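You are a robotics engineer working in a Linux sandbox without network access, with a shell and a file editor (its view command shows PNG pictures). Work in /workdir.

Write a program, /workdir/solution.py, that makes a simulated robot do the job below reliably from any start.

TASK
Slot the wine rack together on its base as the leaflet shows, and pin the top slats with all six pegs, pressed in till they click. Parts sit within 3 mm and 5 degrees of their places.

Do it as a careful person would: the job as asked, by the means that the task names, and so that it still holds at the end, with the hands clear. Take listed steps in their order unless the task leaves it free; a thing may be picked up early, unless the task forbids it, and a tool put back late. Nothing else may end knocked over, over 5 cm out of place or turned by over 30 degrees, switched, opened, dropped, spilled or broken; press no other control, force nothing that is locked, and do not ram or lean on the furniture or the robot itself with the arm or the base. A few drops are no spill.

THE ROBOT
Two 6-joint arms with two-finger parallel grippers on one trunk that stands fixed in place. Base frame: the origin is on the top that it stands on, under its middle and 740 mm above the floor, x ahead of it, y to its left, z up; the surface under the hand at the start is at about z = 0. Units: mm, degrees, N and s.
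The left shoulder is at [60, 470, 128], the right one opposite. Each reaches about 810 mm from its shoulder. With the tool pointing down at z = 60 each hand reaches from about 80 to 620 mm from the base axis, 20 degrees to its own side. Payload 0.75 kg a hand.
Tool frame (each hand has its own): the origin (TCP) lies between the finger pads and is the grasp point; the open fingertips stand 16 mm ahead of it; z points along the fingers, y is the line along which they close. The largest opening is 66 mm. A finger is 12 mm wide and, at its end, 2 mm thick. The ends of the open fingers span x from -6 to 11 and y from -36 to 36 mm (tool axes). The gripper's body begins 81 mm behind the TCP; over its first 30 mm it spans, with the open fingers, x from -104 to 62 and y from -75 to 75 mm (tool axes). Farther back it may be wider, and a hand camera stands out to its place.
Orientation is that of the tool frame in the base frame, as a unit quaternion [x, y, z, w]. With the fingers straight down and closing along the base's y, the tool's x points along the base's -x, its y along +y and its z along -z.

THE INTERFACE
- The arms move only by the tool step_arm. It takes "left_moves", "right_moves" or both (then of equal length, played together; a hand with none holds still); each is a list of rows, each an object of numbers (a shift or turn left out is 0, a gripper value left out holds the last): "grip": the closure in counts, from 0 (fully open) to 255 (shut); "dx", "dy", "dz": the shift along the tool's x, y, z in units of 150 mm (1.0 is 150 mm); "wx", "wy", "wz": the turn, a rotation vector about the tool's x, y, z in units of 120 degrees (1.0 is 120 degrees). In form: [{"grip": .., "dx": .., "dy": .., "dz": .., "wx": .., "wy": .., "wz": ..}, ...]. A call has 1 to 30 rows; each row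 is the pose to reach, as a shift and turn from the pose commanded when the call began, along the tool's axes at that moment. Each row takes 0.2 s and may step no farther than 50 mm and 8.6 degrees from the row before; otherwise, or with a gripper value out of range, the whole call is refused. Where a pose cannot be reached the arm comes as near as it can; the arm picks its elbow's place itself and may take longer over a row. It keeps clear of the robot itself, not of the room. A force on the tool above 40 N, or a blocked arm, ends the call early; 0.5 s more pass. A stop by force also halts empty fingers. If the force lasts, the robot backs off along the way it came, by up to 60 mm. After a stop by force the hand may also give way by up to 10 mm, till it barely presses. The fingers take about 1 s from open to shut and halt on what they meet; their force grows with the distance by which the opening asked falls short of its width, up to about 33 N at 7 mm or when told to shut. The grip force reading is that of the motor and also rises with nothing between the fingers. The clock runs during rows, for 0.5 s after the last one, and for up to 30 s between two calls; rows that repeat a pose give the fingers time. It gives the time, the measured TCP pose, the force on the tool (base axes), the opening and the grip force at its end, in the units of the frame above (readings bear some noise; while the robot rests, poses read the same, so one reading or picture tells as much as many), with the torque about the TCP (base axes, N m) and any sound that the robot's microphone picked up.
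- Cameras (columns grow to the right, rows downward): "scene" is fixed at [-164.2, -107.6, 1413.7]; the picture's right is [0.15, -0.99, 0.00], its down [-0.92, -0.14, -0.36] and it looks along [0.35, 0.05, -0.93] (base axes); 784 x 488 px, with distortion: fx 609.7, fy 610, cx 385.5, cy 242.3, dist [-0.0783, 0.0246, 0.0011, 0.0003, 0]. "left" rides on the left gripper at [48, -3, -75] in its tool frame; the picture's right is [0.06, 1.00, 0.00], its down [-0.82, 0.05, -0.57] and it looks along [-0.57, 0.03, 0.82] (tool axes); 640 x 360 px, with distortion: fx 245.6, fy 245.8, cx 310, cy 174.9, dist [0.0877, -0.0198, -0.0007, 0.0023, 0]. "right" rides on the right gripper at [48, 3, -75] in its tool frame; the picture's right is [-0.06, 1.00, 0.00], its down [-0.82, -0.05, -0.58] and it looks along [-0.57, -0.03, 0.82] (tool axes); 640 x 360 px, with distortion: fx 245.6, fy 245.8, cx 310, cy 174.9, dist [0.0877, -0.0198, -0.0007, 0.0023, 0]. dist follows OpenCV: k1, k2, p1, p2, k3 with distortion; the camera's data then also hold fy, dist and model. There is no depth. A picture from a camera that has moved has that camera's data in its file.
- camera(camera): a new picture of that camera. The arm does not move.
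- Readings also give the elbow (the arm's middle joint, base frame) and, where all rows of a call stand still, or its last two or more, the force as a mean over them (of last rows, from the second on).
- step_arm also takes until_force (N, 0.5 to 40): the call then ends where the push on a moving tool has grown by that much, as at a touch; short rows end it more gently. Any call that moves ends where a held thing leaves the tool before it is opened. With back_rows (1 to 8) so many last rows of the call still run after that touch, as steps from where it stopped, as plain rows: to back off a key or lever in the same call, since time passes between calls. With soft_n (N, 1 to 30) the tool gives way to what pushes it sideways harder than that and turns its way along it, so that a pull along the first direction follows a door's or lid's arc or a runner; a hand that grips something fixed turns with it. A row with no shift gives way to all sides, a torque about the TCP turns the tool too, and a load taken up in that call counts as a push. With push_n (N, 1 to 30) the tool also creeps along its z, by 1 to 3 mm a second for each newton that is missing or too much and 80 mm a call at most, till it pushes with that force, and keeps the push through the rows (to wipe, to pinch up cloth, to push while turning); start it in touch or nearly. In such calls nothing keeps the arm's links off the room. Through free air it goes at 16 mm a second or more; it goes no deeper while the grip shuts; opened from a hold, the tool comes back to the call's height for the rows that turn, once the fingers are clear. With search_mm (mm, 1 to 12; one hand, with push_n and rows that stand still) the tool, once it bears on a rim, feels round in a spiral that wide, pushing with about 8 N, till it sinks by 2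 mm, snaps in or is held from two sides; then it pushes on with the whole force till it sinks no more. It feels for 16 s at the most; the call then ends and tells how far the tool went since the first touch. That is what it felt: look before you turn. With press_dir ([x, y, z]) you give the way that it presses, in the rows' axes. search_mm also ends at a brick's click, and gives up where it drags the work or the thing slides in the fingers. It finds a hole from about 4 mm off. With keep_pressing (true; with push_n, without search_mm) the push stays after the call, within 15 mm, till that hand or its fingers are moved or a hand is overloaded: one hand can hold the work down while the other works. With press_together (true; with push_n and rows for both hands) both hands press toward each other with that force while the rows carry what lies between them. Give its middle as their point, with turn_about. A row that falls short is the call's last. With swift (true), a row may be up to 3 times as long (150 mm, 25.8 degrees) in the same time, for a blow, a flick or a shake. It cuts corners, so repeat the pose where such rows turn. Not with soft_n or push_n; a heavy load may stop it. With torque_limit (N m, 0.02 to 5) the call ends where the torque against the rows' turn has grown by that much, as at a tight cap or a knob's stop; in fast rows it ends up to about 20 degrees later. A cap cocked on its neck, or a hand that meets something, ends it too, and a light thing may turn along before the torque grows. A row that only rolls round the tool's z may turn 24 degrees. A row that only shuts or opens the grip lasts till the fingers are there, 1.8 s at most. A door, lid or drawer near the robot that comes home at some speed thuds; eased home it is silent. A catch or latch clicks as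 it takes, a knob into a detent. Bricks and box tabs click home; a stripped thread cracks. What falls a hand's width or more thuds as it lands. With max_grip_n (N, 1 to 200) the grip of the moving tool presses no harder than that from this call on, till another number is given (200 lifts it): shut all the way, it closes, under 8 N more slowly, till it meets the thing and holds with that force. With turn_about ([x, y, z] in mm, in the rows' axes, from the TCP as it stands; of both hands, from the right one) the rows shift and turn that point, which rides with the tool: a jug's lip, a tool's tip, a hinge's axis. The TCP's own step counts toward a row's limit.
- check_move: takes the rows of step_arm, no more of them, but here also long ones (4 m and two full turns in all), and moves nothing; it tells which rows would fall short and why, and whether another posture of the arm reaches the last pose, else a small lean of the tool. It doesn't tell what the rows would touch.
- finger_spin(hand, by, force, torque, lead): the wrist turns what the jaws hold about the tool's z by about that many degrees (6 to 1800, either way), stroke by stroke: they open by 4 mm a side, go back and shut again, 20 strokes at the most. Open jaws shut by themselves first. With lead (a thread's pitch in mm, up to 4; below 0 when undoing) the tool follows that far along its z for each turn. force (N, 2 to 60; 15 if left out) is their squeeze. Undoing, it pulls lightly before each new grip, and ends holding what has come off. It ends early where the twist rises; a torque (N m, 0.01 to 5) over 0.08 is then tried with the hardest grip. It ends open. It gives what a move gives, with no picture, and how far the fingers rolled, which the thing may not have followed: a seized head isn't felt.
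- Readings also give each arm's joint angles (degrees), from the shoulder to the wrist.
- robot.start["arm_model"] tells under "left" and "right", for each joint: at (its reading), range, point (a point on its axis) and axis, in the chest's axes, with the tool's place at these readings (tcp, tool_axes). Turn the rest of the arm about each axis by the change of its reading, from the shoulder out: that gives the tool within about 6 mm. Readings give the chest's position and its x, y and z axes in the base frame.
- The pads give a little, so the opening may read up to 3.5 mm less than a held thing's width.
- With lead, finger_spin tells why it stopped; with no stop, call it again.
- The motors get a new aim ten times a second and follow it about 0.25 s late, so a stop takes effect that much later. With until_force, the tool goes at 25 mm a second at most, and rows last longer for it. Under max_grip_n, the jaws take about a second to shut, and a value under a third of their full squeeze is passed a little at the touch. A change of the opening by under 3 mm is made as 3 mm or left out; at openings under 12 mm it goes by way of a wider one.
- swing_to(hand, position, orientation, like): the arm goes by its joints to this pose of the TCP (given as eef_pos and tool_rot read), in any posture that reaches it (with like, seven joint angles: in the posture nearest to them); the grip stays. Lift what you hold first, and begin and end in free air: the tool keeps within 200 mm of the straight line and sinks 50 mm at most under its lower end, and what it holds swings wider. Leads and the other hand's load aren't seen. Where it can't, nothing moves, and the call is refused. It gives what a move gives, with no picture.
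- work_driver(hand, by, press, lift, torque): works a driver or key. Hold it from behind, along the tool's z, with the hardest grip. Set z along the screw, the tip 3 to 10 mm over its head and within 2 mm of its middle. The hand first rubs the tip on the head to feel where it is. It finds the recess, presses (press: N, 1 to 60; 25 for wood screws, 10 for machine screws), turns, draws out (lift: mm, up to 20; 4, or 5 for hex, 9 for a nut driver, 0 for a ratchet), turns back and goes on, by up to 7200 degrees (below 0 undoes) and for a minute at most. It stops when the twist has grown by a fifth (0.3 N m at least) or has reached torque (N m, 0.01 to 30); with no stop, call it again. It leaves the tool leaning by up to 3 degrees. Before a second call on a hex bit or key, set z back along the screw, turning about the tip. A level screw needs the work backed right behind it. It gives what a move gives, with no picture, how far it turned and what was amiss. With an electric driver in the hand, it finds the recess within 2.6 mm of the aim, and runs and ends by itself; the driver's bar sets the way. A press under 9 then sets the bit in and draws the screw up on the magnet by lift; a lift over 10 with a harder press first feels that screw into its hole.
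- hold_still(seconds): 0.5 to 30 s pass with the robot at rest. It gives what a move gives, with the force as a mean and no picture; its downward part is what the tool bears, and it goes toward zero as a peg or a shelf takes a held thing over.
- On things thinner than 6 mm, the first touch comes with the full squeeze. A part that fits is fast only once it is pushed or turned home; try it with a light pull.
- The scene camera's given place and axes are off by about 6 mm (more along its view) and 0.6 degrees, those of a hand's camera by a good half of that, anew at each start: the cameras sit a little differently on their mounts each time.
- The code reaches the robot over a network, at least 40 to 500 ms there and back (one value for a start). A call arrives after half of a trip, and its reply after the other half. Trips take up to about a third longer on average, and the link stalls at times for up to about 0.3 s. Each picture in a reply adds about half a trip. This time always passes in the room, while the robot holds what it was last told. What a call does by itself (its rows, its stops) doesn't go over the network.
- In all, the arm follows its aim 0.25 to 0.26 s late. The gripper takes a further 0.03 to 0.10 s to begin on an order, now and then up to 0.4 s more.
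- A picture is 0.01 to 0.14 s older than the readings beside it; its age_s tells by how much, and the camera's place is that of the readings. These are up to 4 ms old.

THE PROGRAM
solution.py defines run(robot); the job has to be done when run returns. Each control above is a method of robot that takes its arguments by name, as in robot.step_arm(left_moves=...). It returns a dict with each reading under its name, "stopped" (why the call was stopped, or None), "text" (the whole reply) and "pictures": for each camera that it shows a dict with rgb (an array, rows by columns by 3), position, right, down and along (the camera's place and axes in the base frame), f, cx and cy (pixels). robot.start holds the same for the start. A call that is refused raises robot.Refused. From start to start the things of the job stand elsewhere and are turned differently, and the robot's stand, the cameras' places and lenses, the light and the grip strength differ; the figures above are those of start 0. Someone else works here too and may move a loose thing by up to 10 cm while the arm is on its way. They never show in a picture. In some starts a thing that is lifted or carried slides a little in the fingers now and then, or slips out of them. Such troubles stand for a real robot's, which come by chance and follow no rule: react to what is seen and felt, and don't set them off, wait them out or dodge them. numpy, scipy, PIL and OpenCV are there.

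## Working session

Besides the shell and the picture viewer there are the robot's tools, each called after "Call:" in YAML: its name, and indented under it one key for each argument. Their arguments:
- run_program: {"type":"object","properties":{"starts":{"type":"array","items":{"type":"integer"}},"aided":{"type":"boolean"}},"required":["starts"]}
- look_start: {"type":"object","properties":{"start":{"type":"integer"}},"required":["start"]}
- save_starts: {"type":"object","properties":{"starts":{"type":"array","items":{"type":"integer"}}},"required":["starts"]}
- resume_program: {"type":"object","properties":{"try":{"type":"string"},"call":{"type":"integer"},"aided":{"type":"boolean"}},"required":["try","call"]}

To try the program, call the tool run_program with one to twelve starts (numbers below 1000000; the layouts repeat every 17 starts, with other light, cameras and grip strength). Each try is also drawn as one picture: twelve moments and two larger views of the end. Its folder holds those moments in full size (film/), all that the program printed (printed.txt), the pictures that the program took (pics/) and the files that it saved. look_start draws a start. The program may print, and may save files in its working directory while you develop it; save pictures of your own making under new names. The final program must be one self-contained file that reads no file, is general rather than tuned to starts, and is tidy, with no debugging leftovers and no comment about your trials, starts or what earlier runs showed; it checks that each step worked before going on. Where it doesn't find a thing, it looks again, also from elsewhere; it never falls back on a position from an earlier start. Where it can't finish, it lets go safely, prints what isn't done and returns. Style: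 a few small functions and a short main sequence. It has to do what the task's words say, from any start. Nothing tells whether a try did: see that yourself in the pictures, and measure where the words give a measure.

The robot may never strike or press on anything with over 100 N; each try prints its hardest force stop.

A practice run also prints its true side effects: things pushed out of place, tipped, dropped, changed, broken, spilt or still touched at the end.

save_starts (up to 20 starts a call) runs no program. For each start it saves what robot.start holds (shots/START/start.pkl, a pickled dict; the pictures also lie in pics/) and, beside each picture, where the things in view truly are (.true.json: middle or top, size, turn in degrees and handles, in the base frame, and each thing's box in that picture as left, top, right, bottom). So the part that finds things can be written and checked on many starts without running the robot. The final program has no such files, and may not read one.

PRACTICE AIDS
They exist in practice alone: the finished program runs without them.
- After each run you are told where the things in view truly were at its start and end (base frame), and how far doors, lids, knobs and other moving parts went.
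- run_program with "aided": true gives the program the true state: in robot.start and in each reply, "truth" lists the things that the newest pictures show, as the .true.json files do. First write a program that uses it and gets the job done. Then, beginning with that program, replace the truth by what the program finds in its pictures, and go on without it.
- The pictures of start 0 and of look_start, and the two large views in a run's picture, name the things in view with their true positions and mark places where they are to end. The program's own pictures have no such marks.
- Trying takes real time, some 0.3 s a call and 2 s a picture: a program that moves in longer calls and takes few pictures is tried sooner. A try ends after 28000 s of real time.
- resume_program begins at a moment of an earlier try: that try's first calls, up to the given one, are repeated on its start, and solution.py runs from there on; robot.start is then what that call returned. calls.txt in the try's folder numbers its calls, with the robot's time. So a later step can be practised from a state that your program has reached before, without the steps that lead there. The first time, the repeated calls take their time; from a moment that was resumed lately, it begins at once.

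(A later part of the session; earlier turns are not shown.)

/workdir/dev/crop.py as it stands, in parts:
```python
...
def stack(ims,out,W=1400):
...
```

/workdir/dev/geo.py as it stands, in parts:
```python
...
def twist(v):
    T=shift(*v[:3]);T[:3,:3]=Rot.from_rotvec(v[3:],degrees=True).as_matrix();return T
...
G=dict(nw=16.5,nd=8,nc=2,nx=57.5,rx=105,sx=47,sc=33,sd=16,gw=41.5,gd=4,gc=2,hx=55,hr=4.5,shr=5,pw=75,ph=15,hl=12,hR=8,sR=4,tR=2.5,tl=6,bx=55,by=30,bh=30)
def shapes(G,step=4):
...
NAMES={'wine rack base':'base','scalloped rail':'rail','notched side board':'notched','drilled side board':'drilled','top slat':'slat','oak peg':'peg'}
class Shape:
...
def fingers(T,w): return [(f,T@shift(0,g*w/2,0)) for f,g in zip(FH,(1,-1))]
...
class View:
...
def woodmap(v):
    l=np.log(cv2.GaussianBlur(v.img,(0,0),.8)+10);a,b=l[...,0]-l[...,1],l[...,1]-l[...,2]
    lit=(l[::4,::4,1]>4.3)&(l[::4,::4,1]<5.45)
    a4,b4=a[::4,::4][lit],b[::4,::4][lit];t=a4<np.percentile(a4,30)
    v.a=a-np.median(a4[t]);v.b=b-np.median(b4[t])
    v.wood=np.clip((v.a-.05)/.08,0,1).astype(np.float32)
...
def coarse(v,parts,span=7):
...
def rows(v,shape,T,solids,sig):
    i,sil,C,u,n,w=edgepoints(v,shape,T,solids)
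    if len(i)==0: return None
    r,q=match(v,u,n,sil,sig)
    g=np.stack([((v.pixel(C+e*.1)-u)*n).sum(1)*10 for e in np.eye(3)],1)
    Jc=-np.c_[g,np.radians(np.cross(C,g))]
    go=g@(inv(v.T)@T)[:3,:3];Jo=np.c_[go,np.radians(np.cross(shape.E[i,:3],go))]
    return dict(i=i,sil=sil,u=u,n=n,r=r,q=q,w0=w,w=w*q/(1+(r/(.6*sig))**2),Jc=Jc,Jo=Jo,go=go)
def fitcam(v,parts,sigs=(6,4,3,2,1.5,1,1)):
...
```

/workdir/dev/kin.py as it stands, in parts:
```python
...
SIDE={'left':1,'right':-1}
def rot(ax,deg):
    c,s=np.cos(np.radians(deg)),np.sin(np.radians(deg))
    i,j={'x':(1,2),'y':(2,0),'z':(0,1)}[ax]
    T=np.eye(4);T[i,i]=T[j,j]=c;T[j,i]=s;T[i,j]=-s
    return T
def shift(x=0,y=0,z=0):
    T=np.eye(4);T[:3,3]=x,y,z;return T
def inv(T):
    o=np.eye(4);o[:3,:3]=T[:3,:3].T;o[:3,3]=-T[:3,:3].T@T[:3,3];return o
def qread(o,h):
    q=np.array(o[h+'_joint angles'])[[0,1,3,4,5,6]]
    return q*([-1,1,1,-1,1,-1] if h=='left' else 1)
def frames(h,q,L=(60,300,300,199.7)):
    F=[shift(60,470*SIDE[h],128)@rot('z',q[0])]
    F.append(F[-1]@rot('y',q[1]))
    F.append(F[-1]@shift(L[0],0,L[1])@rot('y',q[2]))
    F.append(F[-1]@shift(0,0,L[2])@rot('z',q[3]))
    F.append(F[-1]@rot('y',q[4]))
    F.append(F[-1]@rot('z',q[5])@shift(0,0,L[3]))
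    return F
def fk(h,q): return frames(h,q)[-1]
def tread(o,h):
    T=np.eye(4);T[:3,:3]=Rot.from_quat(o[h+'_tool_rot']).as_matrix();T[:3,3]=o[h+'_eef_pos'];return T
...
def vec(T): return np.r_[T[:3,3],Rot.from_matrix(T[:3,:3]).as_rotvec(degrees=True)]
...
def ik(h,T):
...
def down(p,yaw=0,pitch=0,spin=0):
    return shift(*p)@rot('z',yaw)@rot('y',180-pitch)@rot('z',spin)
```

View /workdir/v/a.png

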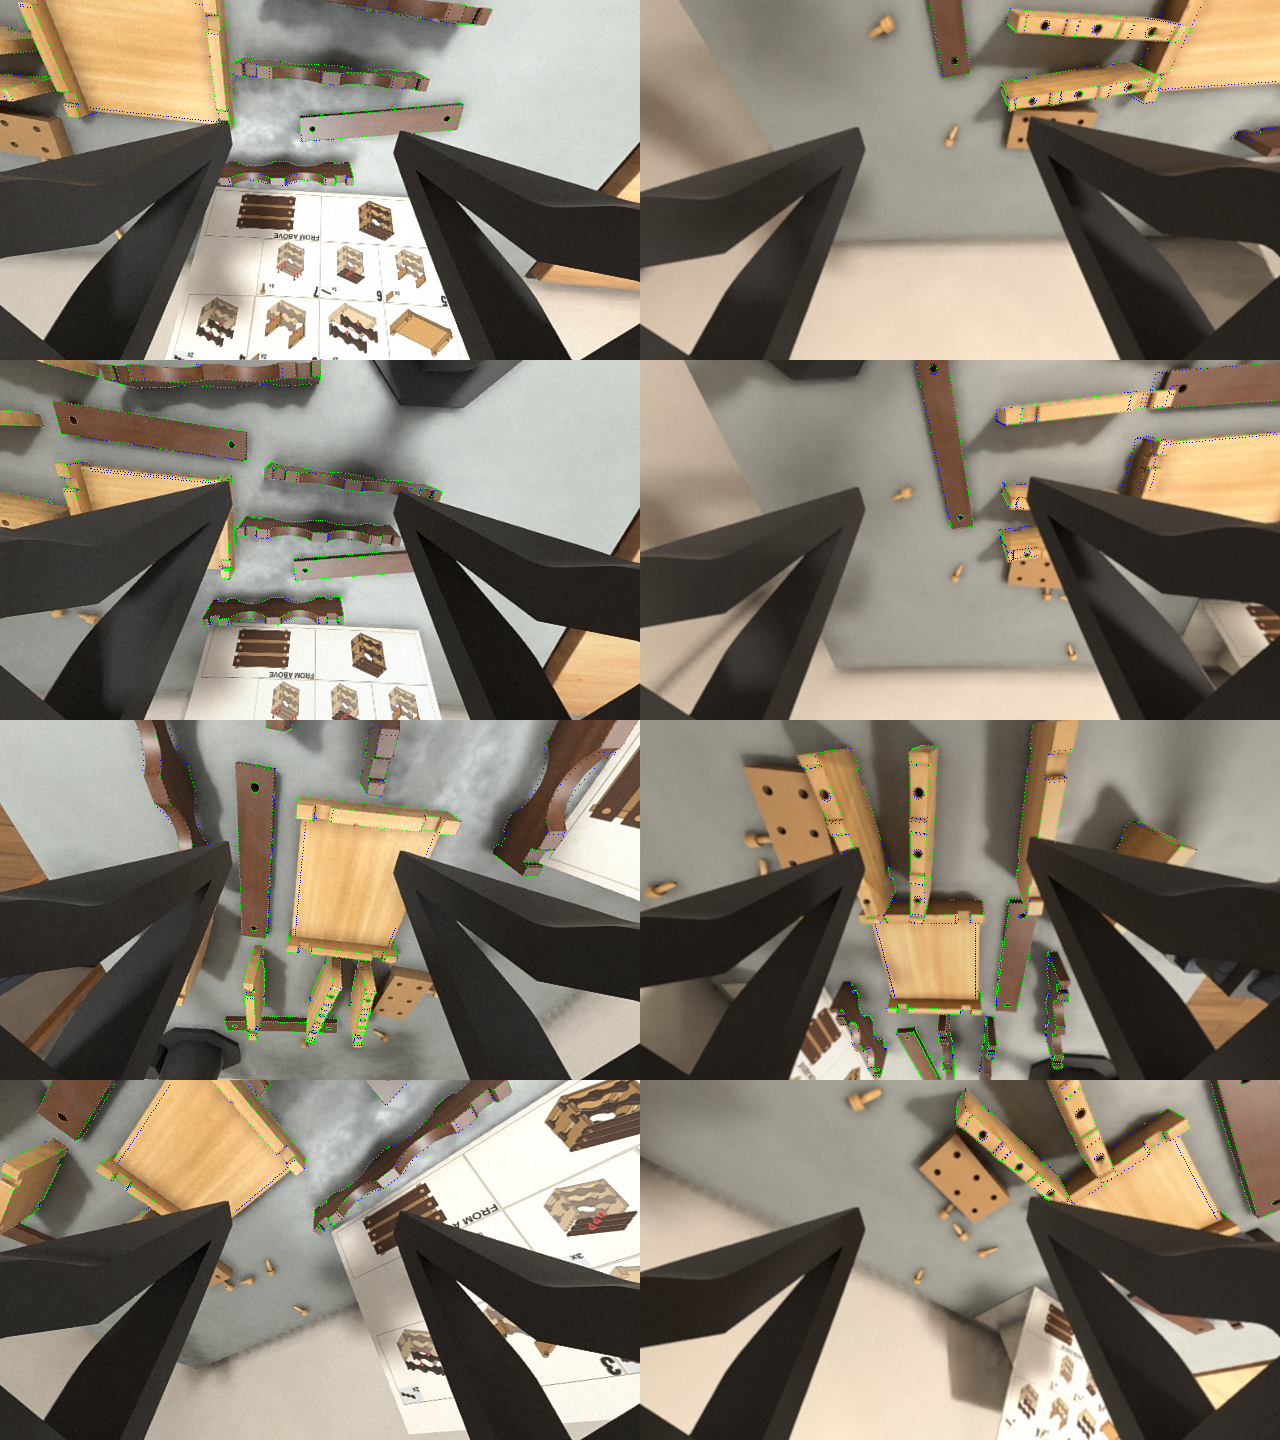

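```bash
cd /workdir/dev; cat > ba.py <<'E'
from geo import *
import pickle,time,sys
np.set_printoptions(precision=1,suppress=True,linewidth=150)
G.update(pw=80)
keys=['nw','nd','nc','nx','rx','sx','sc','sd','gw','gd','gc','hx','hr','shr','pw','ph']
cams=pickle.load(open('cams.pkl','rb'))
D={}
for st in (0,1,6,9,11,15):
    L=pickle.load(open(f'../runs/004_start{st}/log.pkl','rb'))
    parts=[[NAMES[t['name']],shift(*t['centre'][:2])@rot('z',t['yaw'])] for t in L[0]['truth'] if t['name']!='oak peg']
    V=[]
    for k,l in enumerate(L):
        v=View(l['pic']);h=l['h'];woodmap(v);v.T0=v.T;v.k_=k
        if h!='scene': v.robot=fingers(inv(v.T)@tread(l['read'],h),l['read'][h+'_width'])
        v.T,f,n=cams[st,k];del v.a,v.b
        if f>.33 and n>150: V.append(v)
    D[st]=(parts,[p[1] for p in parts],V)
for it,sig in enumerate([3,2,2,1.5,1.5,1,1,1,1]):
    S={k:Shape(*v,0) for k,v in shapes(G).items()}
    dS={n:np.stack([(Shape(*shapes({**G,k:G[k]+1e-4})[n],0).E[:,:3]-S[n].E[:,:3])/1e-4 for k in keys],2) for n in S}
    ng=len(keys);Hg=np.eye(ng)*.1;bg=np.zeros(ng);store={};tot=np.zeros(3)
    for st,(parts,P0,V) in D.items():
        solids=[(so,T) for n,T in parts for so in S[n].solids]
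        N=6*len(V)+3*len(parts)+ng;H=np.zeros((N,N));b=np.zeros(N)
        for a,v in enumerate(V):
            for j,(n,T) in enumerate(parts):
                r=rows(v,S[n],T,solids,sig)
                if not r: continue
                J=np.c_[r['Jc'],r['Jo'][:,[0,1,5]],np.einsum('ni,nik->nk',r['go'],dS[n][r['i']])]
                ix=np.r_[6*a+np.arange(6),6*len(V)+3*j+np.arange(3),N-ng+np.arange(ng)]
                H[np.ix_(ix,ix)]+=J.T*r['w']@J;b[ix]+=J.T@(r['w']*r['r'])
                tot+=(r['w']*r['r']**2).sum(),r['w'].sum(),r['w0'].sum()
            H[6*a:6*a+6,6*a:6*a+6]+=np.eye(6)*.01
        for j,(n,T) in enumerate(parts):
            ix=6*len(V)+3*j+np.arange(3);H[ix,ix]+=2;b[ix]-=2*vec(inv(P0[j])@T)[[0,1,5]]
        Hi=np.linalg.inv(H[:-ng,:-ng]);B=H[:-ng,-ng:]
        Hg+=H[-ng:,-ng:]-B.T@Hi@B;bg+=b[-ng:]-B.T@Hi@b[:-ng];store[st]=(Hi,B,b[:-ng])
    dg=np.linalg.solve(Hg,bg)*1.3
    for k,d in zip(keys,dg): G[k]+=d
    for st,(parts,P0,V) in D.items():
        Hi,B,b=store[st];x=Hi@(b-B@dg)
        for a,v in enumerate(V): v.T=v.T@twist(x[6*a:6*a+6])
        for j,p in enumerate(parts): d=x[6*len(V)+3*j:][:3];p[1]=p[1]@twist([d[0],d[1],0,0,0,d[2]])
    print(sig,'rms %.2f frac %.2f'%((tot[0]/tot[1])**.5,tot[1]/tot[2]),' '.join('%s=%.2f'%(k,G[k]) for k in keys))
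for st,(parts,P0,V) in D.items(): print(st,np.array([vec(inv(a)@p[1])[[0,1,5]] for a,p in zip(P0,parts)]).std(0))
pickle.dump((G,{st:(parts,{v.k_:v.T for v in V}) for st,(parts,P0,V) in D.items()}),open('ba.pkl','wb'))
E
time python3 ba.py
```

```text
3 rms 0.82 frac 0.64 nw=16.23 nd=7.83 nc=1.45 nx=58.01 rx=105.21 sx=44.24 sc=32.46 sd=18.39 gw=41.57 gd=2.89 gc=1.65 hx=55.93 hr=3.68 shr=4.04 pw=79.86 ph=15.50
2 rms 0.51 frac 0.65 nw=16.12 nd=8.01 nc=1.46 nx=58.07 rx=105.20 sx=44.22 sc=32.73 sd=18.18 gw=41.00 gd=2.87 gc=1.90 hx=56.12 hr=3.80 shr=4.27 pw=79.87 ph=15.79
2 rms 0.48 frac 0.66 nw=16.12 nd=8.03 nc=1.47 nx=58.11 rx=105.20 sx=44.21 sc=32.73 sd=18.19 gw=40.75 gd=2.85 gc=2.02 hx=56.19 hr=3.81 shr=4.25 pw=79.86 ph=15.81
1.5 rms 0.40 frac 0.64 nw=16.09 nd=8.07 nc=1.57 nx=58.14 rx=105.22 sx=44.19 sc=32.74 sd=18.20 gw=40.58 gd=2.87 gc=2.10 hx=56.19 hr=3.82 shr=4.25 pw=79.89 ph=15.73
1.5 rms 0.39 frac 0.64 nw=16.06 nd=8.09 nc=1.62 nx=58.16 rx=105.23 sx=44.19 sc=32.74 sd=18.20 gw=40.51 gd=2.88 gc=2.12 hx=56.18 hr=3.83 shr=4.26 pw=79.91 ph=15.65
1 rms 0.32 frac 0.60 nw=16.03 nd=8.14 nc=1.72 nx=58.17 rx=105.24 sx=44.17 sc=32.74 sd=18.23 gw=40.45 gd=2.91 gc=2.15 hx=56.17 hr=3.84 shr=4.26 pw=79.94 ph=15.58
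1 rms 0.31 frac 0.60 nw=16.02 nd=8.16 nc=1.76 nx=58.18 rx=105.25 sx=44.17 sc=32.74 sd=18.23 gw=40.41 gd=2.91 gc=2.16 hx=56.17 hr=3.84 shr=4.26 pw=79.96 ph=15.56
1 rms 0.31 frac 0.60 nw=16.01 nd=8.17 nc=1.78 nx=58.19 rx=105.26 sx=44.16 sc=32.74 sd=18.24 gw=40.40 gd=2.91 gc=2.16 hx=56.17 hr=3.84 shr=4.26 pw=79.96 ph=15.55
1 rms 0.31 frac 0.60 nw=16.01 nd=8.17 nc=1.79 nx=58.19 rx=105.26 sx=44.16 sc=32.74 sd=18.24 gw=40.40 gd=2.91 gc=2.16 hx=56.17 hr=3.84 shr=4.26 pw=79.96 ph=15.55
0 [0.5 0.4 0.2]
1 [0.6 0.6 0.3]
6 [0.7 0.6 0.3]
9 [0.5 0.5 0.1]
11 [0.7 0.6 0.3]
15 [0.7 0.3 0.3]
real	0m37.887s
user	0m42.663s
sys	0m0.931s
```

```bash
cd /workdir/dev; sed -i 's/^G=dict(.*/G=dict(nw=16,nd=8,nc=2,nx=58,rx=105,sx=44,sc=32.6,sd=18.1,gw=40.6,gd=3,gc=2,hx=56,hr=3.9,shr=4.3,pw=80,ph=15.5,hl=12,hR=8,sR=4,tR=2.5,tl=6,bx=55,by=30,bh=30)/' geo.py
cat > t3.py <<'E'
from geo import *
import pickle
np.set_printoptions(precision=2,suppress=True,linewidth=170)
S={k:Shape(*v,0) for k,v in shapes(G).items()}
_,B=pickle.load(open('ba.pkl','rb'))
data={}
for st,(parts,cams) in B.items():
    L=pickle.load(open(f'../runs/004_start{st}/log.pkl','rb'))
    P=[(S[n],T) for n,T in parts];solids=[(so,T) for sh,T in P for so in sh.solids]
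    res={}
    for k,T in cams.items():
        l=L[k];v=View(l['pic']);h=l['h'];T0=v.T;woodmap(v)
        if h!='scene': v.robot=fingers(inv(v.T)@tread(l['read'],h),l['read'][h+'_width'])
        v.T=T;fitcam(v,P,(1,1))
        if h!='scene': data.setdefault((st,h),[]).append(dict(q=qread(l['read'],h),cmd=l['cmd'],C0=T0,C=v.T,H=v.H,k=k,tool=tread(l['read'],h)))
        else: print(st,'scene',vec(inv(T0)@v.T))
        base=v.img
        for gam in (1,2.2):
            v.img=cv2.GaussianBlur((255*(v.rgb/255.)**gam).astype(np.float32),(0,0),.6) if gam>1 else base
            for (n,T),(sh,_) in zip(parts,P):
                r=rows(v,sh,T,solids,1)
                if r:
                    m=r['sil']&(r['q']>.5)&(np.abs(r['r'])<1.2);res.setdefault((h,gam,n in('rail','slat')),[]).append(r['r'][m])
    print(st,' '.join('%s g%.0f %s %.2f|'%(k[0][0],k[1],'dark' if k[2] else 'lite',np.concatenate(v).mean()) for k,v in sorted(res.items())))
pickle.dump(data,open('armdata.pkl','wb'))
E
python3 t3.py
cat > t4.py <<'E'
from geo import *
import pickle
from scipy.optimize import least_squares
np.set_printoptions(precision=2,suppress=True,linewidth=170)
data=pickle.load(open('armdata.pkl','rb'))
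for key in [(9,'right'),(9,'left'),(0,'left')]:
    print(key)
    for d in data[key]:
        h=key[1];M=inv(d['tool'])@d['C0'];Tt=d['C']@inv(M)
        s=min(ik(h,Tt),key=lambda q:np.abs(q-d['q']).max())
        print(d['q'].round(0),'dq',s-d['q'],'dp',(Tt[:3,3]-d['tool'][:3,3]).round(1),'sd %.1f'%np.sqrt(np.trace(np.linalg.inv(d['H']+1e-6*np.eye(6))[:3,:3])))
E
python3 t4.py
```

```text
0 scene [-1.16  3.01 -7.81  0.08 -0.07 -0.22]
0 scene [-1.14  1.67 -8.03  0.03 -0.07 -0.21]
0 l g1 lite -0.12| l g1 dark -0.05| l g2 lite -0.13| l g2 dark -0.01| r g1 lite -0.05| r g1 dark -0.06| r g2 lite -0.14| r g2 dark 0.02| s g1 lite -0.12| s g1 dark 0.04| s g2 lite -0.17| s g2 dark 0.09|
1 scene [-1.98  2.42 -8.39  0.09  0.5   0.13]
1 scene [-1.72  2.74 -8.19  0.11  0.49  0.12]
1 l g1 lite -0.12| l g1 dark -0.08| l g2 lite -0.19| l g2 dark -0.04| r g1 lite -0.06| r g1 dark -0.10| r g2 lite -0.13| r g2 dark -0.06| s g1 lite -0.05| s g1 dark -0.04| s g2 lite -0.05| s g2 dark 0.01|
6 scene [-4.48 -6.39  1.37 -0.33  0.7   0.44]
6 scene [-4.18 -6.98  1.11 -0.36  0.69  0.43]
6 l g1 lite -0.05| l g1 dark -0.10| l g2 lite -0.09| l g2 dark -0.04| r g1 lite -0.08| r g1 dark -0.08| r g2 lite -0.18| r g2 dark -0.01| s g1 lite -0.10| s g1 dark 0.01| s g2 lite -0.23| s g2 dark 0.06|
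9 scene [  0.71   1.71 -11.97  -0.18  -0.06   0.63]
9 scene [ -0.06  -0.14 -12.86  -0.23  -0.04   0.63]
9 l g1 lite -0.09| l g1 dark -0.05| l g2 lite -0.14| l g2 dark -0.00| r g1 lite -0.05| r g1 dark -0.08| r g2 lite -0.18| r g2 dark 0.02| s g1 lite -0.18| s g1 dark 0.01| s g2 lite -0.26| s g2 dark 0.07|
11 scene [  3.5    4.45 -10.79   0.31  -0.69   0.51]
11 scene [  2.97   4.27 -10.55   0.3   -0.66   0.5 ]
11 l g1 lite -0.11| l g1 dark -0.07| l g2 lite -0.15| l g2 dark -0.04| r g1 lite -0.05| r g1 dark -0.09| r g2 lite -0.14| r g2 dark -0.01| s g1 lite -0.11| s g1 dark -0.04| s g2 lite -0.16| s g2 dark 0.03|
15 scene [-1.76  0.25  6.48  0.21 -0.28  0.01]
15 scene [-2.09 -0.05  6.64  0.2  -0.27  0.01]
15 l g1 lite -0.02| l g1 dark -0.11| l g2 lite -0.06| l g2 dark -0.03| r g1 lite -0.03| r g1 dark -0.08| r g2 lite -0.14| r g2 dark 0.06| s g1 lite -0.01| s g1 dark -0.05| s g2 lite -0.06| s g2 dark 0.05|
(9, 'right')
[ 32.  -5.  78.   0. 107.  32.] dq [ 2.07  0.06  0.01 -3.39 -1.51  2.42] dp [ 4.6  3.7 -0.3] sd 1.2
[ 40. -15.  89.   7. 114.  42.] dq [ 2.6  -0.1   0.48 -3.48 -2.05  2.96] dp [ 3.9  4.1 -3.1] sd 1.4
[ 57. -17.  95.  13. 110.  61.] dq [ 2.82  0.37  0.05 -3.68 -2.11  3.12] dp [ 3.6  6.4 -5. ] sd 0.9
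[ 63. -11.  95.  -0.  95.   3.] dq [ 2.48  0.55 -0.18 -3.45 -1.31  2.66] dp [ 2.1  6.8 -1.4] sd 0.5
[ 49.  -0.  92.  -0.  89. -41.] dq [ 2.22  0.11  0.18 -3.47 -1.05  2.54] dp [ 0.9  4.4 -1.4] sd 0.4
[ 32.   3.  77.   2.  91. -13.] dq [ 2.09 -0.2   0.5  -3.44 -1.5   2.33] dp [ 1.7  4.1 -0.4] sd 1.0
[ 34.  24.  61.   6. 103.  35.] dq [ 1.62  0.15  0.04 -3.37 -1.6   1.97] dp [ 3.6  4.4 -2.8] sd 0.7
[ 30.  -2. 104.   0.  78.  30.] dq [ 1.9  -0.06  0.25 -3.49 -1.45  2.33] dp [ 4.2  2.2 -0.7] sd 0.5
[ 46. -13. 119.  11.  64. -47.] dq [ 2.32  0.07  0.21 -3.54 -1.23  2.54] dp [-0.   2.4 -2.5] sd 0.3
[ 41. -19. 119.  20.  65.  35.] dq [ 2.35  0.03  0.2  -3.92 -2.12  2.65] dp [ 2.5  2.8 -3.1] sd 0.4
[ 36. -15. 117.  15.  52. 140.] dq [ 2.02 -0.19  0.51 -5.02 -1.82  3.07] dp [ 2.2  0.2 -2.4] sd 0.5
[ 29. -16. 126.  21.  46.  48.] dq [ 2.03 -0.27  0.31 -4.07 -1.87  2.64] dp [ 1.3  1.8 -1. ] sd 0.5
[ 37. -22. 128.  -3.  55.   8.] dq [ 2.49  0.06  0.13 -3.84 -1.2   2.88] dp [2.2 4.4 1.4] sd 0.8
[ 32. -25. 121.   0.  85.  32.] dq [ 2.38 -0.27  0.41 -3.44 -1.72  2.65] dp [ 5.3  0.5 -0.8] sd 0.9
[-13. -41. 121.   1. 101. -13.] dq [ 2.12 -0.73  0.81 -2.9  -1.31  2.44] dp [ 0.3 -4.8 -2. ] sd 4.8
(9, 'left')
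[-32.  -5.  78.  -1. 107. -32.] dq [ 1.42  1.07 -1.43 -1.74  2.26 -0.22] dp [-0.1  2.3  1.4] sd 0.9
[-39. -16.  90.  -7. 113. -42.] dq [ 1.68  0.79 -1.03 -1.67  2.31  0.23] dp [-0.7  3.1  3.1] sd 0.8
[-57. -17.  96. -13. 109. -61.] dq [ 2.01  0.49 -0.87 -1.77  2.61  0.44] dp [0.6 5.1 4.9] sd 0.9
[-63. -11.  96.   0.  95.  -3.] dq [ 1.72  0.18 -0.46 -1.89  1.98  0.09] dp [-0.5  5.4  1.9] sd 0.6
[-48.  -1.  92.   0.  88.  42.] dq [ 1.4   0.31 -0.64 -1.99  1.99 -0.15] dp [-0.9  4.3  1.6] sd 0.4
[-32.   2.  78.  -3.  90.  13.] dq [ 1.1   0.86 -1.25 -1.8   2.09 -0.42] dp [-0.4  2.2  0.5] sd 0.9
[-25.   7.  71.   4.  92. -24.] dq [ 0.8   1.44 -2.1  -1.57  2.69 -0.83] dp [-0.1  0.5  0.1] sd 3.3
[-34.  24.  62.  -6. 102. -35.] dq [ 1.06  1.17 -1.89 -1.82  2.61 -0.5 ] dp [0.7 2.9 2.3] sd 0.5
[-30.  -3. 105.  -1.  78. -30.] dq [ 1.39  0.93 -1.09 -1.93  2.   -0.25] dp [0.1 1.4 1. ] sd 0.5
[-46. -14. 119. -11.  64.  48.] dq [ 1.72  0.22 -0.42 -2.37  2.    0.42] dp [-1.   2.8  1.3] sd 0.3
[-41. -19. 119. -21.  65. -34.] dq [ 1.73  1.04 -1.12 -2.38  2.55  0.26] dp [0.9 0.5 2.5] sd 0.5
[ -36.  -16.  117.  -16.   51. -139.] dq [ 2.08  0.95 -1.01 -2.96  2.35  1.06] dp [ 2.6  2.6 -0.1] sd 0.4
[-29. -17. 126. -22.  46. -48.] dq [ 1.53  1.23 -1.48 -2.34  2.5   0.12] dp [ 2.6 -0.4  1.2] sd 0.5
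[-37. -23. 128.   2.  54.  -8.] dq [ 1.51  0.97 -0.79 -2.15  1.61  0.04] dp [ 0.2  2.  -1.6] sd 0.4
[-32. -25. 121.  -0.  85. -32.] dq [ 1.63  0.87 -0.73 -1.86  1.77  0.05] dp [-1.3  0.9  1.1] sd 0.6
[ 14. -41. 121.  -1. 101.  14.] dq [ 0.42  1.05 -0.58 -1.8   1.2  -1.07] dp [ 0.7 -4.7  0.8] sd 1.1
(0, 'left')
[-32.  -4.  78.  -0. 107. -32.] dq [-2.76  0.7  -0.65  5.29  1.02 -1.38] dp [ 1.8  1.3 -0.5] sd 1.7
[-39. -15.  89.  -7. 113. -42.] dq [-2.91  0.86 -0.64  5.13  0.84 -1.54] dp [ 3.6  2.4 -1.6] sd 1.5
[-57. -17.  95. -13. 109. -61.] dq [-2.69  1.18 -0.55  5.07  0.76 -1.37] dp [ 5.3  1.6 -4.3] sd 0.8
[-63. -11.  96.   0.  95.  -3.] dq [-2.15  0.69 -0.08  5.36  0.72 -1.03] dp [ 6.3  3.  -2.1] sd 0.5
[-48.  -1.  92.  -0.  88.  42.] dq [-1.7   0.59 -0.12  5.06  0.44 -0.47] dp [ 5.5  4.5 -1.9] sd 0.3
[-32.   2.  77.  -3.  90.  14.] dq [-2.11  0.79 -0.66  5.22  0.8  -0.87] dp [ 2.9  2.2 -2.2] sd 1.3
[-25.   7.  72.   3.  92. -24.] dq [-2.35  0.99 -1.09  5.35  1.33 -1.11] dp [ 1.9  0.3 -0.1] sd 2.3
[-34.  24.  62.  -6. 102. -35.] dq [-2.18  0.74 -0.77  5.19  1.   -0.97] dp [ 0.3  0.6 -2.5] sd 0.7
[-30.  -2. 105.  -1.  78. -30.] dq [-2.35  0.41 -0.12  5.17  0.64 -1.29] dp [ 1.4  3.7 -1.6] sd 0.5
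[-46. -13. 119. -12.  64.  48.] dq [-1.69  0.46  0.17  5.11  0.2  -0.66] dp [ 3.4  6.3 -5.9] sd 0.3
[-41. -19. 119. -21.  65. -34.] dq [-2.66  0.79 -0.41  5.44  0.37 -1.81] dp [ 0.1  2.7 -7.7] sd 0.5
[ -36.  -16.  117.  -16.   52. -139.] dq [-2.07  1.33 -1.15  5.36  0.82 -1.26] dp [ 2.2 -0.8 -5.3] sd 0.4
[-29. -16. 126. -22.  46. -47.] dq [-2.82  0.82 -0.47  6.11  0.38 -2.53] dp [-2.4 -1.  -6.3] sd 0.5
[-36. -23. 129.   2.  54.  -7.] dq [-2.45  0.51  0.28  5.78  0.11 -1.75] dp [ 2.1  3.  -3. ] sd 0.4
[-32. -25. 121.  -0.  85. -32.] dq [-3.02  0.51  0.04  5.19  0.58 -1.93] dp [ 3.2  5.9 -1.1] sd 0.6
[ 15. -40. 120.  -1. 100.  14.] dq [-3.82 -0.69  0.43  4.99  0.63 -2.64] dp [-5.8  6.6  0.1] sd 2.0
```

```bash
cd /workdir/dev; cat > t5.py <<'E'
from geo import *
import pickle
np.set_printoptions(precision=2,suppress=True,linewidth=190)
data=pickle.load(open('armdata.pkl','rb'))
def jac(h,q,C):
    F=frames(h,q);ax=[F[0][:3,2],F[1][:3,1],F[2][:3,1],F[3][:3,2],F[4][:3,1],F[5][:3,2]];pt=[F[0],F[1],F[2],F[3],F[4],F[4]]
    R=C[:3,:3].T
    col=lambda a,p:np.r_[R@np.cross(a,C[:3,3]-p)*np.pi/180,R@a]
    J=np.array([col(a,p[:3,3]) for a,p in zip(ax,pt)]).T
    base=np.array([np.r_[R@e,0,0,0] for e in np.eye(3)]+[col(e,F[0][:3,3]) for e in np.eye(3)[:2]]).T
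    link=np.array([np.r_[R@F[1][:3,2],0,0,0],np.r_[R@F[2][:3,2],0,0,0]]).T
    pts=[((F[1][:3,3]+F[2][:3,3])/2,.8,1),((F[2][:3,3]+F[3][:3,3])/2,.9,3),(F[4][:3,3]+70*F[5][:3,2],.9,5)]
    tau=np.array([sum(m*9.81e-3*np.cross(p-pt[j][:3,3],[0,0,-1])@ax[j] for p,m,k in pts if k>=j) for j in range(6)])
    return J,base,link,tau
def feats(h,d,which):
    J,base,link,tau=jac(h,d['q'],d['C0'])
    cols={'off':(J,3),'mt':(np.eye(6)[:,:3],3),'mr':(np.eye(6)[:,3:],.5),'mrbig':(np.eye(6)[:,3:],3),'base':(base[:,:3],3),'tilt':(base[:,3:],.3),'link':(link,2),'grav':((J*tau)[:,1:5],.5),'dir':(J*d['dir'],.3),'gain':(J*np.radians(d['q']-[0,0,90,0,80,0]),1),'sgn':((J*np.tanh(tau/.1))[:,1:5],.5)}
    return np.hstack([cols[w][0] for w in which]),np.concatenate([[cols[w][1]]*cols[w][0].shape[1] for w in which])
for key,D in data.items():
    prev=None
    for d in D:
        d['dir']=np.zeros(6) if prev is None else np.clip((d['q']-prev)/1.,-1,1);prev=d['q']
def resid(h,d,which,x):
    A,_=feats(h,d,which);q=d['q']+x[:6];M=inv(fk(h,d['q']))@d['C0']
    return vec(inv(fk(h,q)@M)@d['C'])-A[:,6:]@x[6:],A
for which in [['off','mt','mr'],['off','mt','mrbig'],['off','mt','mr','base','tilt'],['off','mt','mr','base','tilt','grav'],['off','mt','mr','base','tilt','dir'],['off','mt','mr','base','tilt','gain'],['off','mt','mr','base','tilt','link'],['off','mt','mr','base','tilt','sgn'],['off','mt','mr','base','tilt','grav','dir','gain']]:
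    out=[];X=[];loo=[]
    for (st,h),D in data.items():
        D=[d for d in D if np.trace(np.linalg.inv(d['H']+1e-6*np.eye(6))[:3,:3])<1.5]
        sd=feats(h,D[0],which)[1];x=np.zeros(len(sd))
        for it in range(3):
            H=np.diag(1/sd**2);b=-x/sd**2;Hs=[]
            for d in D:
                r,A=resid(h,d,which,x);W=np.linalg.inv(np.linalg.inv(d['H'])+np.diag([.3,.3,.3,.08,.08,.08])**2)
                H+=A.T@W@A;b+=A.T@W@r;Hs.append((A.T@W@A,A.T@W@r,r,A))
            x0=x;x=x+np.linalg.solve(H,b)
        out+=[resid(h,d,which,x)[0] for d in D];X.append(x)
        loo+=[r-A@np.linalg.solve(H-a,b-c) for a,c,r,A in Hs]
    print(which,np.std(out,0),'loo',np.std(loo,0))
    if len(which) in(5,8): print(np.array(X).round(1) if len(which)==5 else np.c_[np.mean(X,0),np.std(X,0)].T[:,17:])
E
python3 t5.py
```

```text
['off', 'mt', 'mr'] [1.99 1.19 1.18 0.18 0.36 0.13] loo [2.25 1.34 1.33 0.2  0.4  0.14]
['off', 'mt', 'mrbig'] [1.99 1.19 1.18 0.18 0.36 0.13] loo [2.25 1.35 1.32 0.2  0.4  0.14]
['off', 'mt', 'mr', 'base', 'tilt'] [1.45 0.49 0.6  0.08 0.32 0.1 ] loo [1.74 0.59 0.65 0.1  0.36 0.12]
[[ -1.4   0.4   0.2   4.5   0.6  -0.2  -0.9  -2.6  -0.6  -0.1   0.2   0.1   2.9  -2.9   1.3   0.3  -0.5]
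 [  0.6   1.5  -0.4  -0.9   1.    2.3   0.6  -2.    9.6  -0.2   0.1   0.2   2.9  -3.1   3.5   0.4  -0.6]
 [  0.6  -0.3   0.1  -2.    2.5  -0.    1.7  -0.4  -4.4  -0.1  -0.   -0.1   8.3   2.8   1.   -0.3   0.3]
 [  0.8   0.7  -0.5  -2.1  -2.5  -1.7  -1.8  -0.1  -6.4  -0.2   0.2   0.1 -10.1  -0.8   1.6  -0.1  -0.3]
 [ -0.8   0.3  -0.    2.6  -0.1   0.6  -1.3  -1.1  -0.8  -0.1  -0.1   0.   -0.5  -1.6   1.9   0.   -0. ]
 [ -0.4   0.3  -0.1   1.4  -0.3  -0.6   2.2  -2.3   2.9  -0.4   0.1  -0.   -0.7  -2.    0.    0.1  -0.1]
 [  0.6  -0.   -0.6  -1.8   2.2  -1.   -1.4  -0.7   1.   -0.    0.1   0.1   5.6   1.8  -0.   -0.1   0.2]
 [  1.    0.4   0.1  -3.4  -1.3   1.3   1.6   0.7   0.7  -0.1   0.4   0.3  -3.6   2.5   0.6  -0.1  -0.4]
 [ -1.1   0.   -0.6   3.5  -0.9  -3.4   1.2   0.4  -6.1  -0.2  -0.1  -0.2  -6.1  -1.3  -0.5   0.2   0.2]
 [ -0.7  -0.2   0.3   2.4   0.7  -0.   -0.7   0.2  -4.3   0.    0.2   0.1   4.2  -3.9   1.8   0.2   0.2]
 [ -0.3  -0.   -0.3   1.3   0.3  -1.4   1.5   1.5   1.1  -0.2   0.1  -0.   -0.5  -0.4  -0.   -0.    0.2]
 [  0.3   1.2  -0.   -2.1  -0.1  -1.4   2.3  -0.5   2.    0.2  -0.   -0.1  -1.8   2.2  -0.5   0.6  -1.1]]
['off', 'mt', 'mr', 'base', 'tilt', 'grav'] [1.44 0.5  0.61 0.09 0.31 0.09] loo [1.76 0.61 0.77 0.12 0.36 0.12]
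['off', 'mt', 'mr', 'base', 'tilt', 'dir'] [1.44 0.51 0.66 0.09 0.31 0.09] loo [1.76 0.62 0.71 0.11 0.36 0.12]
['off', 'mt', 'mr', 'base', 'tilt', 'gain'] [1.44 0.4  0.63 0.1  0.31 0.09] loo [1.76 0.52 0.78 0.13 0.36 0.11]
['off', 'mt', 'mr', 'base', 'tilt', 'link'] [1.42 0.39 0.63 0.08 0.32 0.1 ] loo [1.73 0.48 0.7  0.1  0.36 0.12]
['off', 'mt', 'mr', 'base', 'tilt', 'sgn'] [1.44 0.5  0.6  0.09 0.31 0.09] loo [1.75 0.61 0.65 0.11 0.36 0.12]
['off', 'mt', 'mr', 'base', 'tilt', 'grav', 'dir', 'gain'] [1.43 0.41 0.68 0.1  0.29 0.1 ] loo [1.79 0.55 0.82 0.14 0.37 0.13]
[[ 0.04  0.08 -0.    0.07 -0.01 -0.    0.02 -0.03  0.    0.02 -0.01 -0.11  0.22  0.1   0.16 -0.03]
 [ 0.05  0.15  0.05  0.2   0.01  0.02  0.05  0.04  0.06  0.04  0.18  0.18  0.1   0.16  0.12  0.05]]
```

```bash
cd /workdir/dev; cat > t6.py <<'E'
exec(open('t5.py').read().split('for which in')[0])
which=['off','mt','mr','base','tilt']
for key in [(0,'right'),(1,'right'),(1,'left'),(15,'right')]:
    h=key[1];D=[d for d in data[key] if np.trace(np.linalg.inv(d['H']+1e-6*np.eye(6))[:3,:3])<1.5]
    sd=feats(h,D[0],which)[1];x=np.zeros(len(sd))
    for it in range(3):
        H=np.diag(1/sd**2);b=-x/sd**2
        for d in D:
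            r,A=resid(h,d,which,x);W=np.linalg.inv(np.linalg.inv(d['H'])+np.diag([.3,.3,.3,.08,.08,.08])**2)
            H+=A.T@W@A;b+=A.T@W@r
        x=x+np.linalg.solve(H,b)
    print(key)
    for d in D: print(d['k'],d['q'].round(0),resid(h,d,which,x)[0],np.sqrt(np.diag(np.linalg.inv(d['H']))))
E
python3 t6.py
```

```text
(0, 'right')
1 [ 32.  -5.  79.   0. 106.  32.] [ 1.5  -0.69 -0.51 -0.02 -0.3  -0.08] [0.56 0.6  0.58 0.12 0.09 0.05]
6 [ 58. -16.  95.  13. 110.  61.] [ 1.65  0.99  0.74  0.12 -0.21 -0.11] [0.67 0.79 0.26 0.11 0.1  0.04]
8 [ 63. -11.  95.  -0.  95.   3.] [-0.57  0.33  0.42  0.05 -0.01  0.09] [0.39 0.28 0.14 0.04 0.06 0.04]
10 [ 48.  -0.  92.  -0.  89. -42.] [ 0.03  0.04 -0.18 -0.04 -0.06  0.06] [0.29 0.19 0.13 0.03 0.05 0.03]
12 [ 32.   3.  77.   2.  90. -13.] [ 1.79 -0.24 -1.28 -0.05 -0.38 -0.19] [0.41 0.71 0.69 0.13 0.08 0.07]
16 [ 34.  24.  62.   6. 102.  35.] [ 1.06  1.13 -0.61 -0.11 -0.29 -0.09] [0.34 0.38 0.26 0.1  0.08 0.04]
18 [ 30.  -2. 104.   0.  79.  30.] [ 1.54 -0.19  0.39 -0.11 -0.26 -0.07] [0.19 0.19 0.19 0.06 0.05 0.03]
20 [ 46. -13. 119.  11.  64. -48.] [ 0.24 -0.43  0.54 -0.04 -0.03 -0.07] [0.17 0.15 0.09 0.04 0.04 0.03]
22 [ 41. -19. 119.  20.  65.  35.] [ 1.24  0.06 -1.69 -0.2  -0.34 -0.26] [0.33 0.3  0.25 0.07 0.04 0.04]
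26 [ 30. -16. 126.  21.  46.  48.] [ 0.68 -1.    0.61 -0.22 -0.17 -0.23] [0.16 0.21 0.09 0.06 0.04 0.04]
30 [ 32. -25. 121.  -0.  85.  32.] [-13.53  -0.44   4.99   0.37   3.32   0.81] [0.44 0.43 0.46 0.1  0.11 0.05]
(1, 'right')
1 [ 32.  -4.  78.   0. 107.  32.] [-0.24  0.22 -0.05  0.03 -0.02  0.05] [0.6  0.67 0.57 0.11 0.09 0.07]
6 [ 57. -17.  96.  13. 110.  61.] [ 0.06 -0.88 -0.39 -0.07 -0.   -0.03] [0.56 0.76 0.41 0.1  0.08 0.04]
8 [ 63. -11.  96.  -0.  95.   3.] [ 0.26  0.57 -0.47  0.06  0.05  0.07] [0.43 0.39 0.2  0.05 0.06 0.04]
10 [ 49.  -1.  92.  -0.  89. -41.] [ 0.31  0.3  -0.07  0.03 -0.05 -0.05] [0.41 0.31 0.34 0.04 0.07 0.05]
12 [ 32.   2.  78.   3.  90. -14.] [ 0.02 -0.22 -0.07 -0.13 -0.04 -0.02] [0.36 0.72 0.6  0.13 0.07 0.06]
16 [ 34.  24.  62.   6. 102.  35.] [ 0.08  1.02  0.35  0.15  0.02 -0.02] [0.33 0.51 0.27 0.14 0.06 0.05]
18 [ 30.  -2. 105.   1.  78.  30.] [-0.11 -0.12  0.39  0.05 -0.    0.02] [0.47 0.39 0.26 0.09 0.1  0.08]
20 [ 46. -13. 119.  12.  64. -48.] [-0.3   0.17 -0.14  0.06  0.1   0.04] [0.41 0.32 0.24 0.05 0.08 0.09]
22 [ 41. -19. 119.  21.  65.  34.] [-0.14 -0.43 -0.33 -0.09  0.01 -0.  ] [0.19 0.26 0.19 0.06 0.02 0.04]
24 [ 36. -16. 117.  16.  52. 139.] [ 0.   -0.27 -0.06 -0.05  0.05  0.02] [0.35 0.62 0.26 0.13 0.08 0.05]
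26 [ 29. -16. 126.  22.  47.  47.] [ 0.46  0.43  0.21  0.11 -0.17 -0.01] [0.68 0.52 0.33 0.14 0.15 0.07]
28 [ 36. -23. 128.  -2.  54.   8.] [-0.21 -0.67  0.34 -0.07  0.03  0.04] [0.45 0.46 0.21 0.1  0.08 0.07]
(1, 'left')
0 [-32.  -4.  79.   0. 107. -32.] [-0.27  1.    0.13  0.07  0.01  0.01] [0.44 0.63 0.28 0.1  0.05 0.03]
3 [-39. -15.  89.  -6. 113. -42.] [-0.23  0.38 -0.23  0.01  0.03 -0.01] [0.57 0.59 0.21 0.08 0.07 0.03]
5 [-58. -17.  96. -13. 109. -61.] [ 0.01 -0.13 -0.34  0.04  0.03  0.  ] [0.79 0.61 0.31 0.08 0.11 0.03]
7 [-63. -11.  96.   1.  95.  -3.] [ 0.07  0.08 -0.12  0.02 -0.    0.  ] [0.36 0.48 0.18 0.06 0.05 0.04]
9 [-49.  -0.  92.   1.  88.  41.] [-0.24  0.05  0.06  0.    0.06  0.  ] [0.52 0.27 0.15 0.04 0.08 0.04]
11 [-32.   2.  77.  -2.  90.  13.] [-0.87 -0.6  -0.55 -0.19  0.13  0.12] [0.6  0.76 0.45 0.13 0.07 0.06]
15 [-34.  24.  62.  -6. 102. -35.] [-0.34  1.4   0.25  0.18  0.06  0.07] [0.36 0.55 0.23 0.13 0.06 0.02]
17 [-30.  -2. 105.  -0.  78. -30.] [-0.12  0.61  0.23  0.14 -0.02 -0.03] [0.29 0.44 0.19 0.11 0.06 0.04]
19 [-46. -13. 119. -11.  64.  47.] [-0.14 -0.28  0.42 -0.03 -0.01 -0.03] [0.37 0.3  0.19 0.06 0.07 0.06]
21 [-41. -19. 119. -20.  64. -35.] [ 0.38 -0.14  0.1  -0.01 -0.05 -0.05] [0.22 0.29 0.15 0.06 0.03 0.03]
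23 [ -37.  -16.  117.  -14.   51. -140.] [-0.2  -0.42  0.09 -0.06  0.    0.03] [0.4  0.35 0.18 0.06 0.08 0.02]
25 [-29. -16. 126. -21.  46. -48.] [-0.26  0.26  0.11  0.09  0.07  0.01] [0.3  0.22 0.1  0.05 0.07 0.03]
27 [-37. -22. 128.   3.  55.  -8.] [ 0.03 -0.03 -0.19  0.05 -0.04 -0.01] [0.25 0.28 0.15 0.07 0.05 0.03]
29 [-33. -25. 120.   0.  85. -33.] [ 0.49 -0.72  0.08 -0.07 -0.1  -0.03] [0.43 0.29 0.16 0.06 0.08 0.03]
31 [ 13. -41. 120.  -0. 100.  13.] [ 0.15  0.03 -0.22  0.03  0.06 -0.  ] [0.58 0.45 0.3  0.07 0.09 0.03]
(15, 'right')
1 [ 33.  -4.  78.  -0. 107.  32.] [-10.26   0.86   3.08   0.15   1.76   0.61] [0.5  0.81 0.7  0.15 0.08 0.07]
4 [ 40. -15.  89.   6. 113.  42.] [ 2.36 -0.41 -0.01 -0.16 -0.32 -0.06] [0.56 0.85 0.42 0.14 0.07 0.03]
6 [ 58. -16.  96.  12. 109.  62.] [ 1.29  0.09 -0.42  0.1  -0.16  0.03] [0.49 0.7  0.24 0.1  0.06 0.03]
8 [ 63. -11.  96.  -1.  95.   4.] [ 0.2   0.57 -0.29  0.1   0.07  0.11] [0.37 0.29 0.13 0.04 0.05 0.03]
10 [ 49.  -0.  92.  -1.  89. -41.] [-0.03  0.38  0.37  0.11 -0.1   0.  ] [0.23 0.19 0.16 0.03 0.04 0.03]
16 [ 34.  24.  62.   5. 102.  35.] [ 1.87  0.22  0.21 -0.02 -0.16 -0.  ] [0.64 0.88 0.48 0.26 0.13 0.09]
18 [ 31.  -2. 104.  -0.  78.  31.] [ 1.44 -0.09  0.42 -0.05 -0.26 -0.18] [0.34 0.24 0.21 0.07 0.09 0.05]
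20 [ 46. -13. 119.  11.  64. -48.] [ 0.42 -0.48 -0.22  0.17 -0.05  0.03] [0.15 0.17 0.1  0.05 0.03 0.03]
22 [ 42. -19. 119.  20.  65.  35.] [ 0.45 -0.31  0.01  0.04 -0.29 -0.03] [0.21 0.22 0.13 0.05 0.03 0.03]
24 [ 37. -16. 117.  14.  52. 140.] [ 0.29 -0.24  0.5   0.02 -0.11  0.  ] [0.26 0.39 0.16 0.09 0.06 0.04]
26 [ 30. -16. 126.  20.  47.  49.] [ 0.23 -0.57  0.05 -0.12 -0.23 -0.15] [0.19 0.23 0.12 0.07 0.05 0.04]
28 [ 37. -22. 128.  -3.  55.   9.] [ 0.08 -0.34  0.52  0.01  0.02 -0.11] [0.31 0.23 0.14 0.07 0.08 0.06]
30 [ 33. -25. 121.  -0.  85.  32.] [ 1.33  0.17  0.01 -0.09 -0.34 -0.18] [0.38 0.32 0.21 0.08 0.08 0.03]
```

```bash
cd /workdir
cat > solution.py <<'E'
import sys; sys.path.insert(0,'/workdir/dev')
from kin import *
import pickle,time
def run(robot):
    rng=np.random.default_rng(int(robot.start['left_eef_pos'][0]))
    log=[];T={};Q={}
    def note(kind,o): log.append(dict(kind=kind,q={h:Q[h].copy() for h in Q},o=o))
    def go(tg,n=1,hold=1,kind='go',**k):
        rows={}
        for h,q in tg.items():
            rows[h+'_moves']=[]
            for i in list(range(1,n+1))+[n]*hold:
                v=vec(inv(fk(h,Q[h]))@fk(h,Q[h]+(q-Q[h])*i/n))
                rows[h+'_moves'].append(dict(zip(['dx','dy','dz','wx','wy','wz'],map(float,[*(v[:3]/150),*(v[3:]/120)]))))
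        o=robot.step_arm(**rows,**k);Q.update(tg);note(kind,o);return o
    for p,yaw,pitch in [([330,200,200],50,10),([380,130,260],55,35),([250,330,150],0,0)]:
        for h,g in SIDE.items():
            A=down([p[0],g*p[1],p[2]],-g*yaw,pitch);Q[h]=ik(h,A)[0]
            o=robot.swing_to(hand=h,position=list(map(float,A[:3,3])),orientation=list(map(float,Rot.from_matrix(A[:3,:3]).as_quat())))
        note('swing',o)
        note('still',robot.hold_still(seconds=2))
        C={h:Q[h].copy() for h in Q}
        for i in range(8): go({h:C[h]+rng.uniform(-3,3,6) for h in Q},n=2)
        note('still',robot.hold_still(seconds=2))
        for s in (1,-1):
            for i in range(8): go({h:Q[h]+s*.3*np.array([1,1,-1,1,1,1]) for h in Q},hold=0,kind='small')
        note('still',robot.hold_still(seconds=2))
        for i in range(6): go({h:C[h]+rng.uniform(-3,3,6) for h in Q},n=8,kind='slow')
    pickle.dump(log,open('log.pkl','wb'))
E
```

```text
(no output)
```

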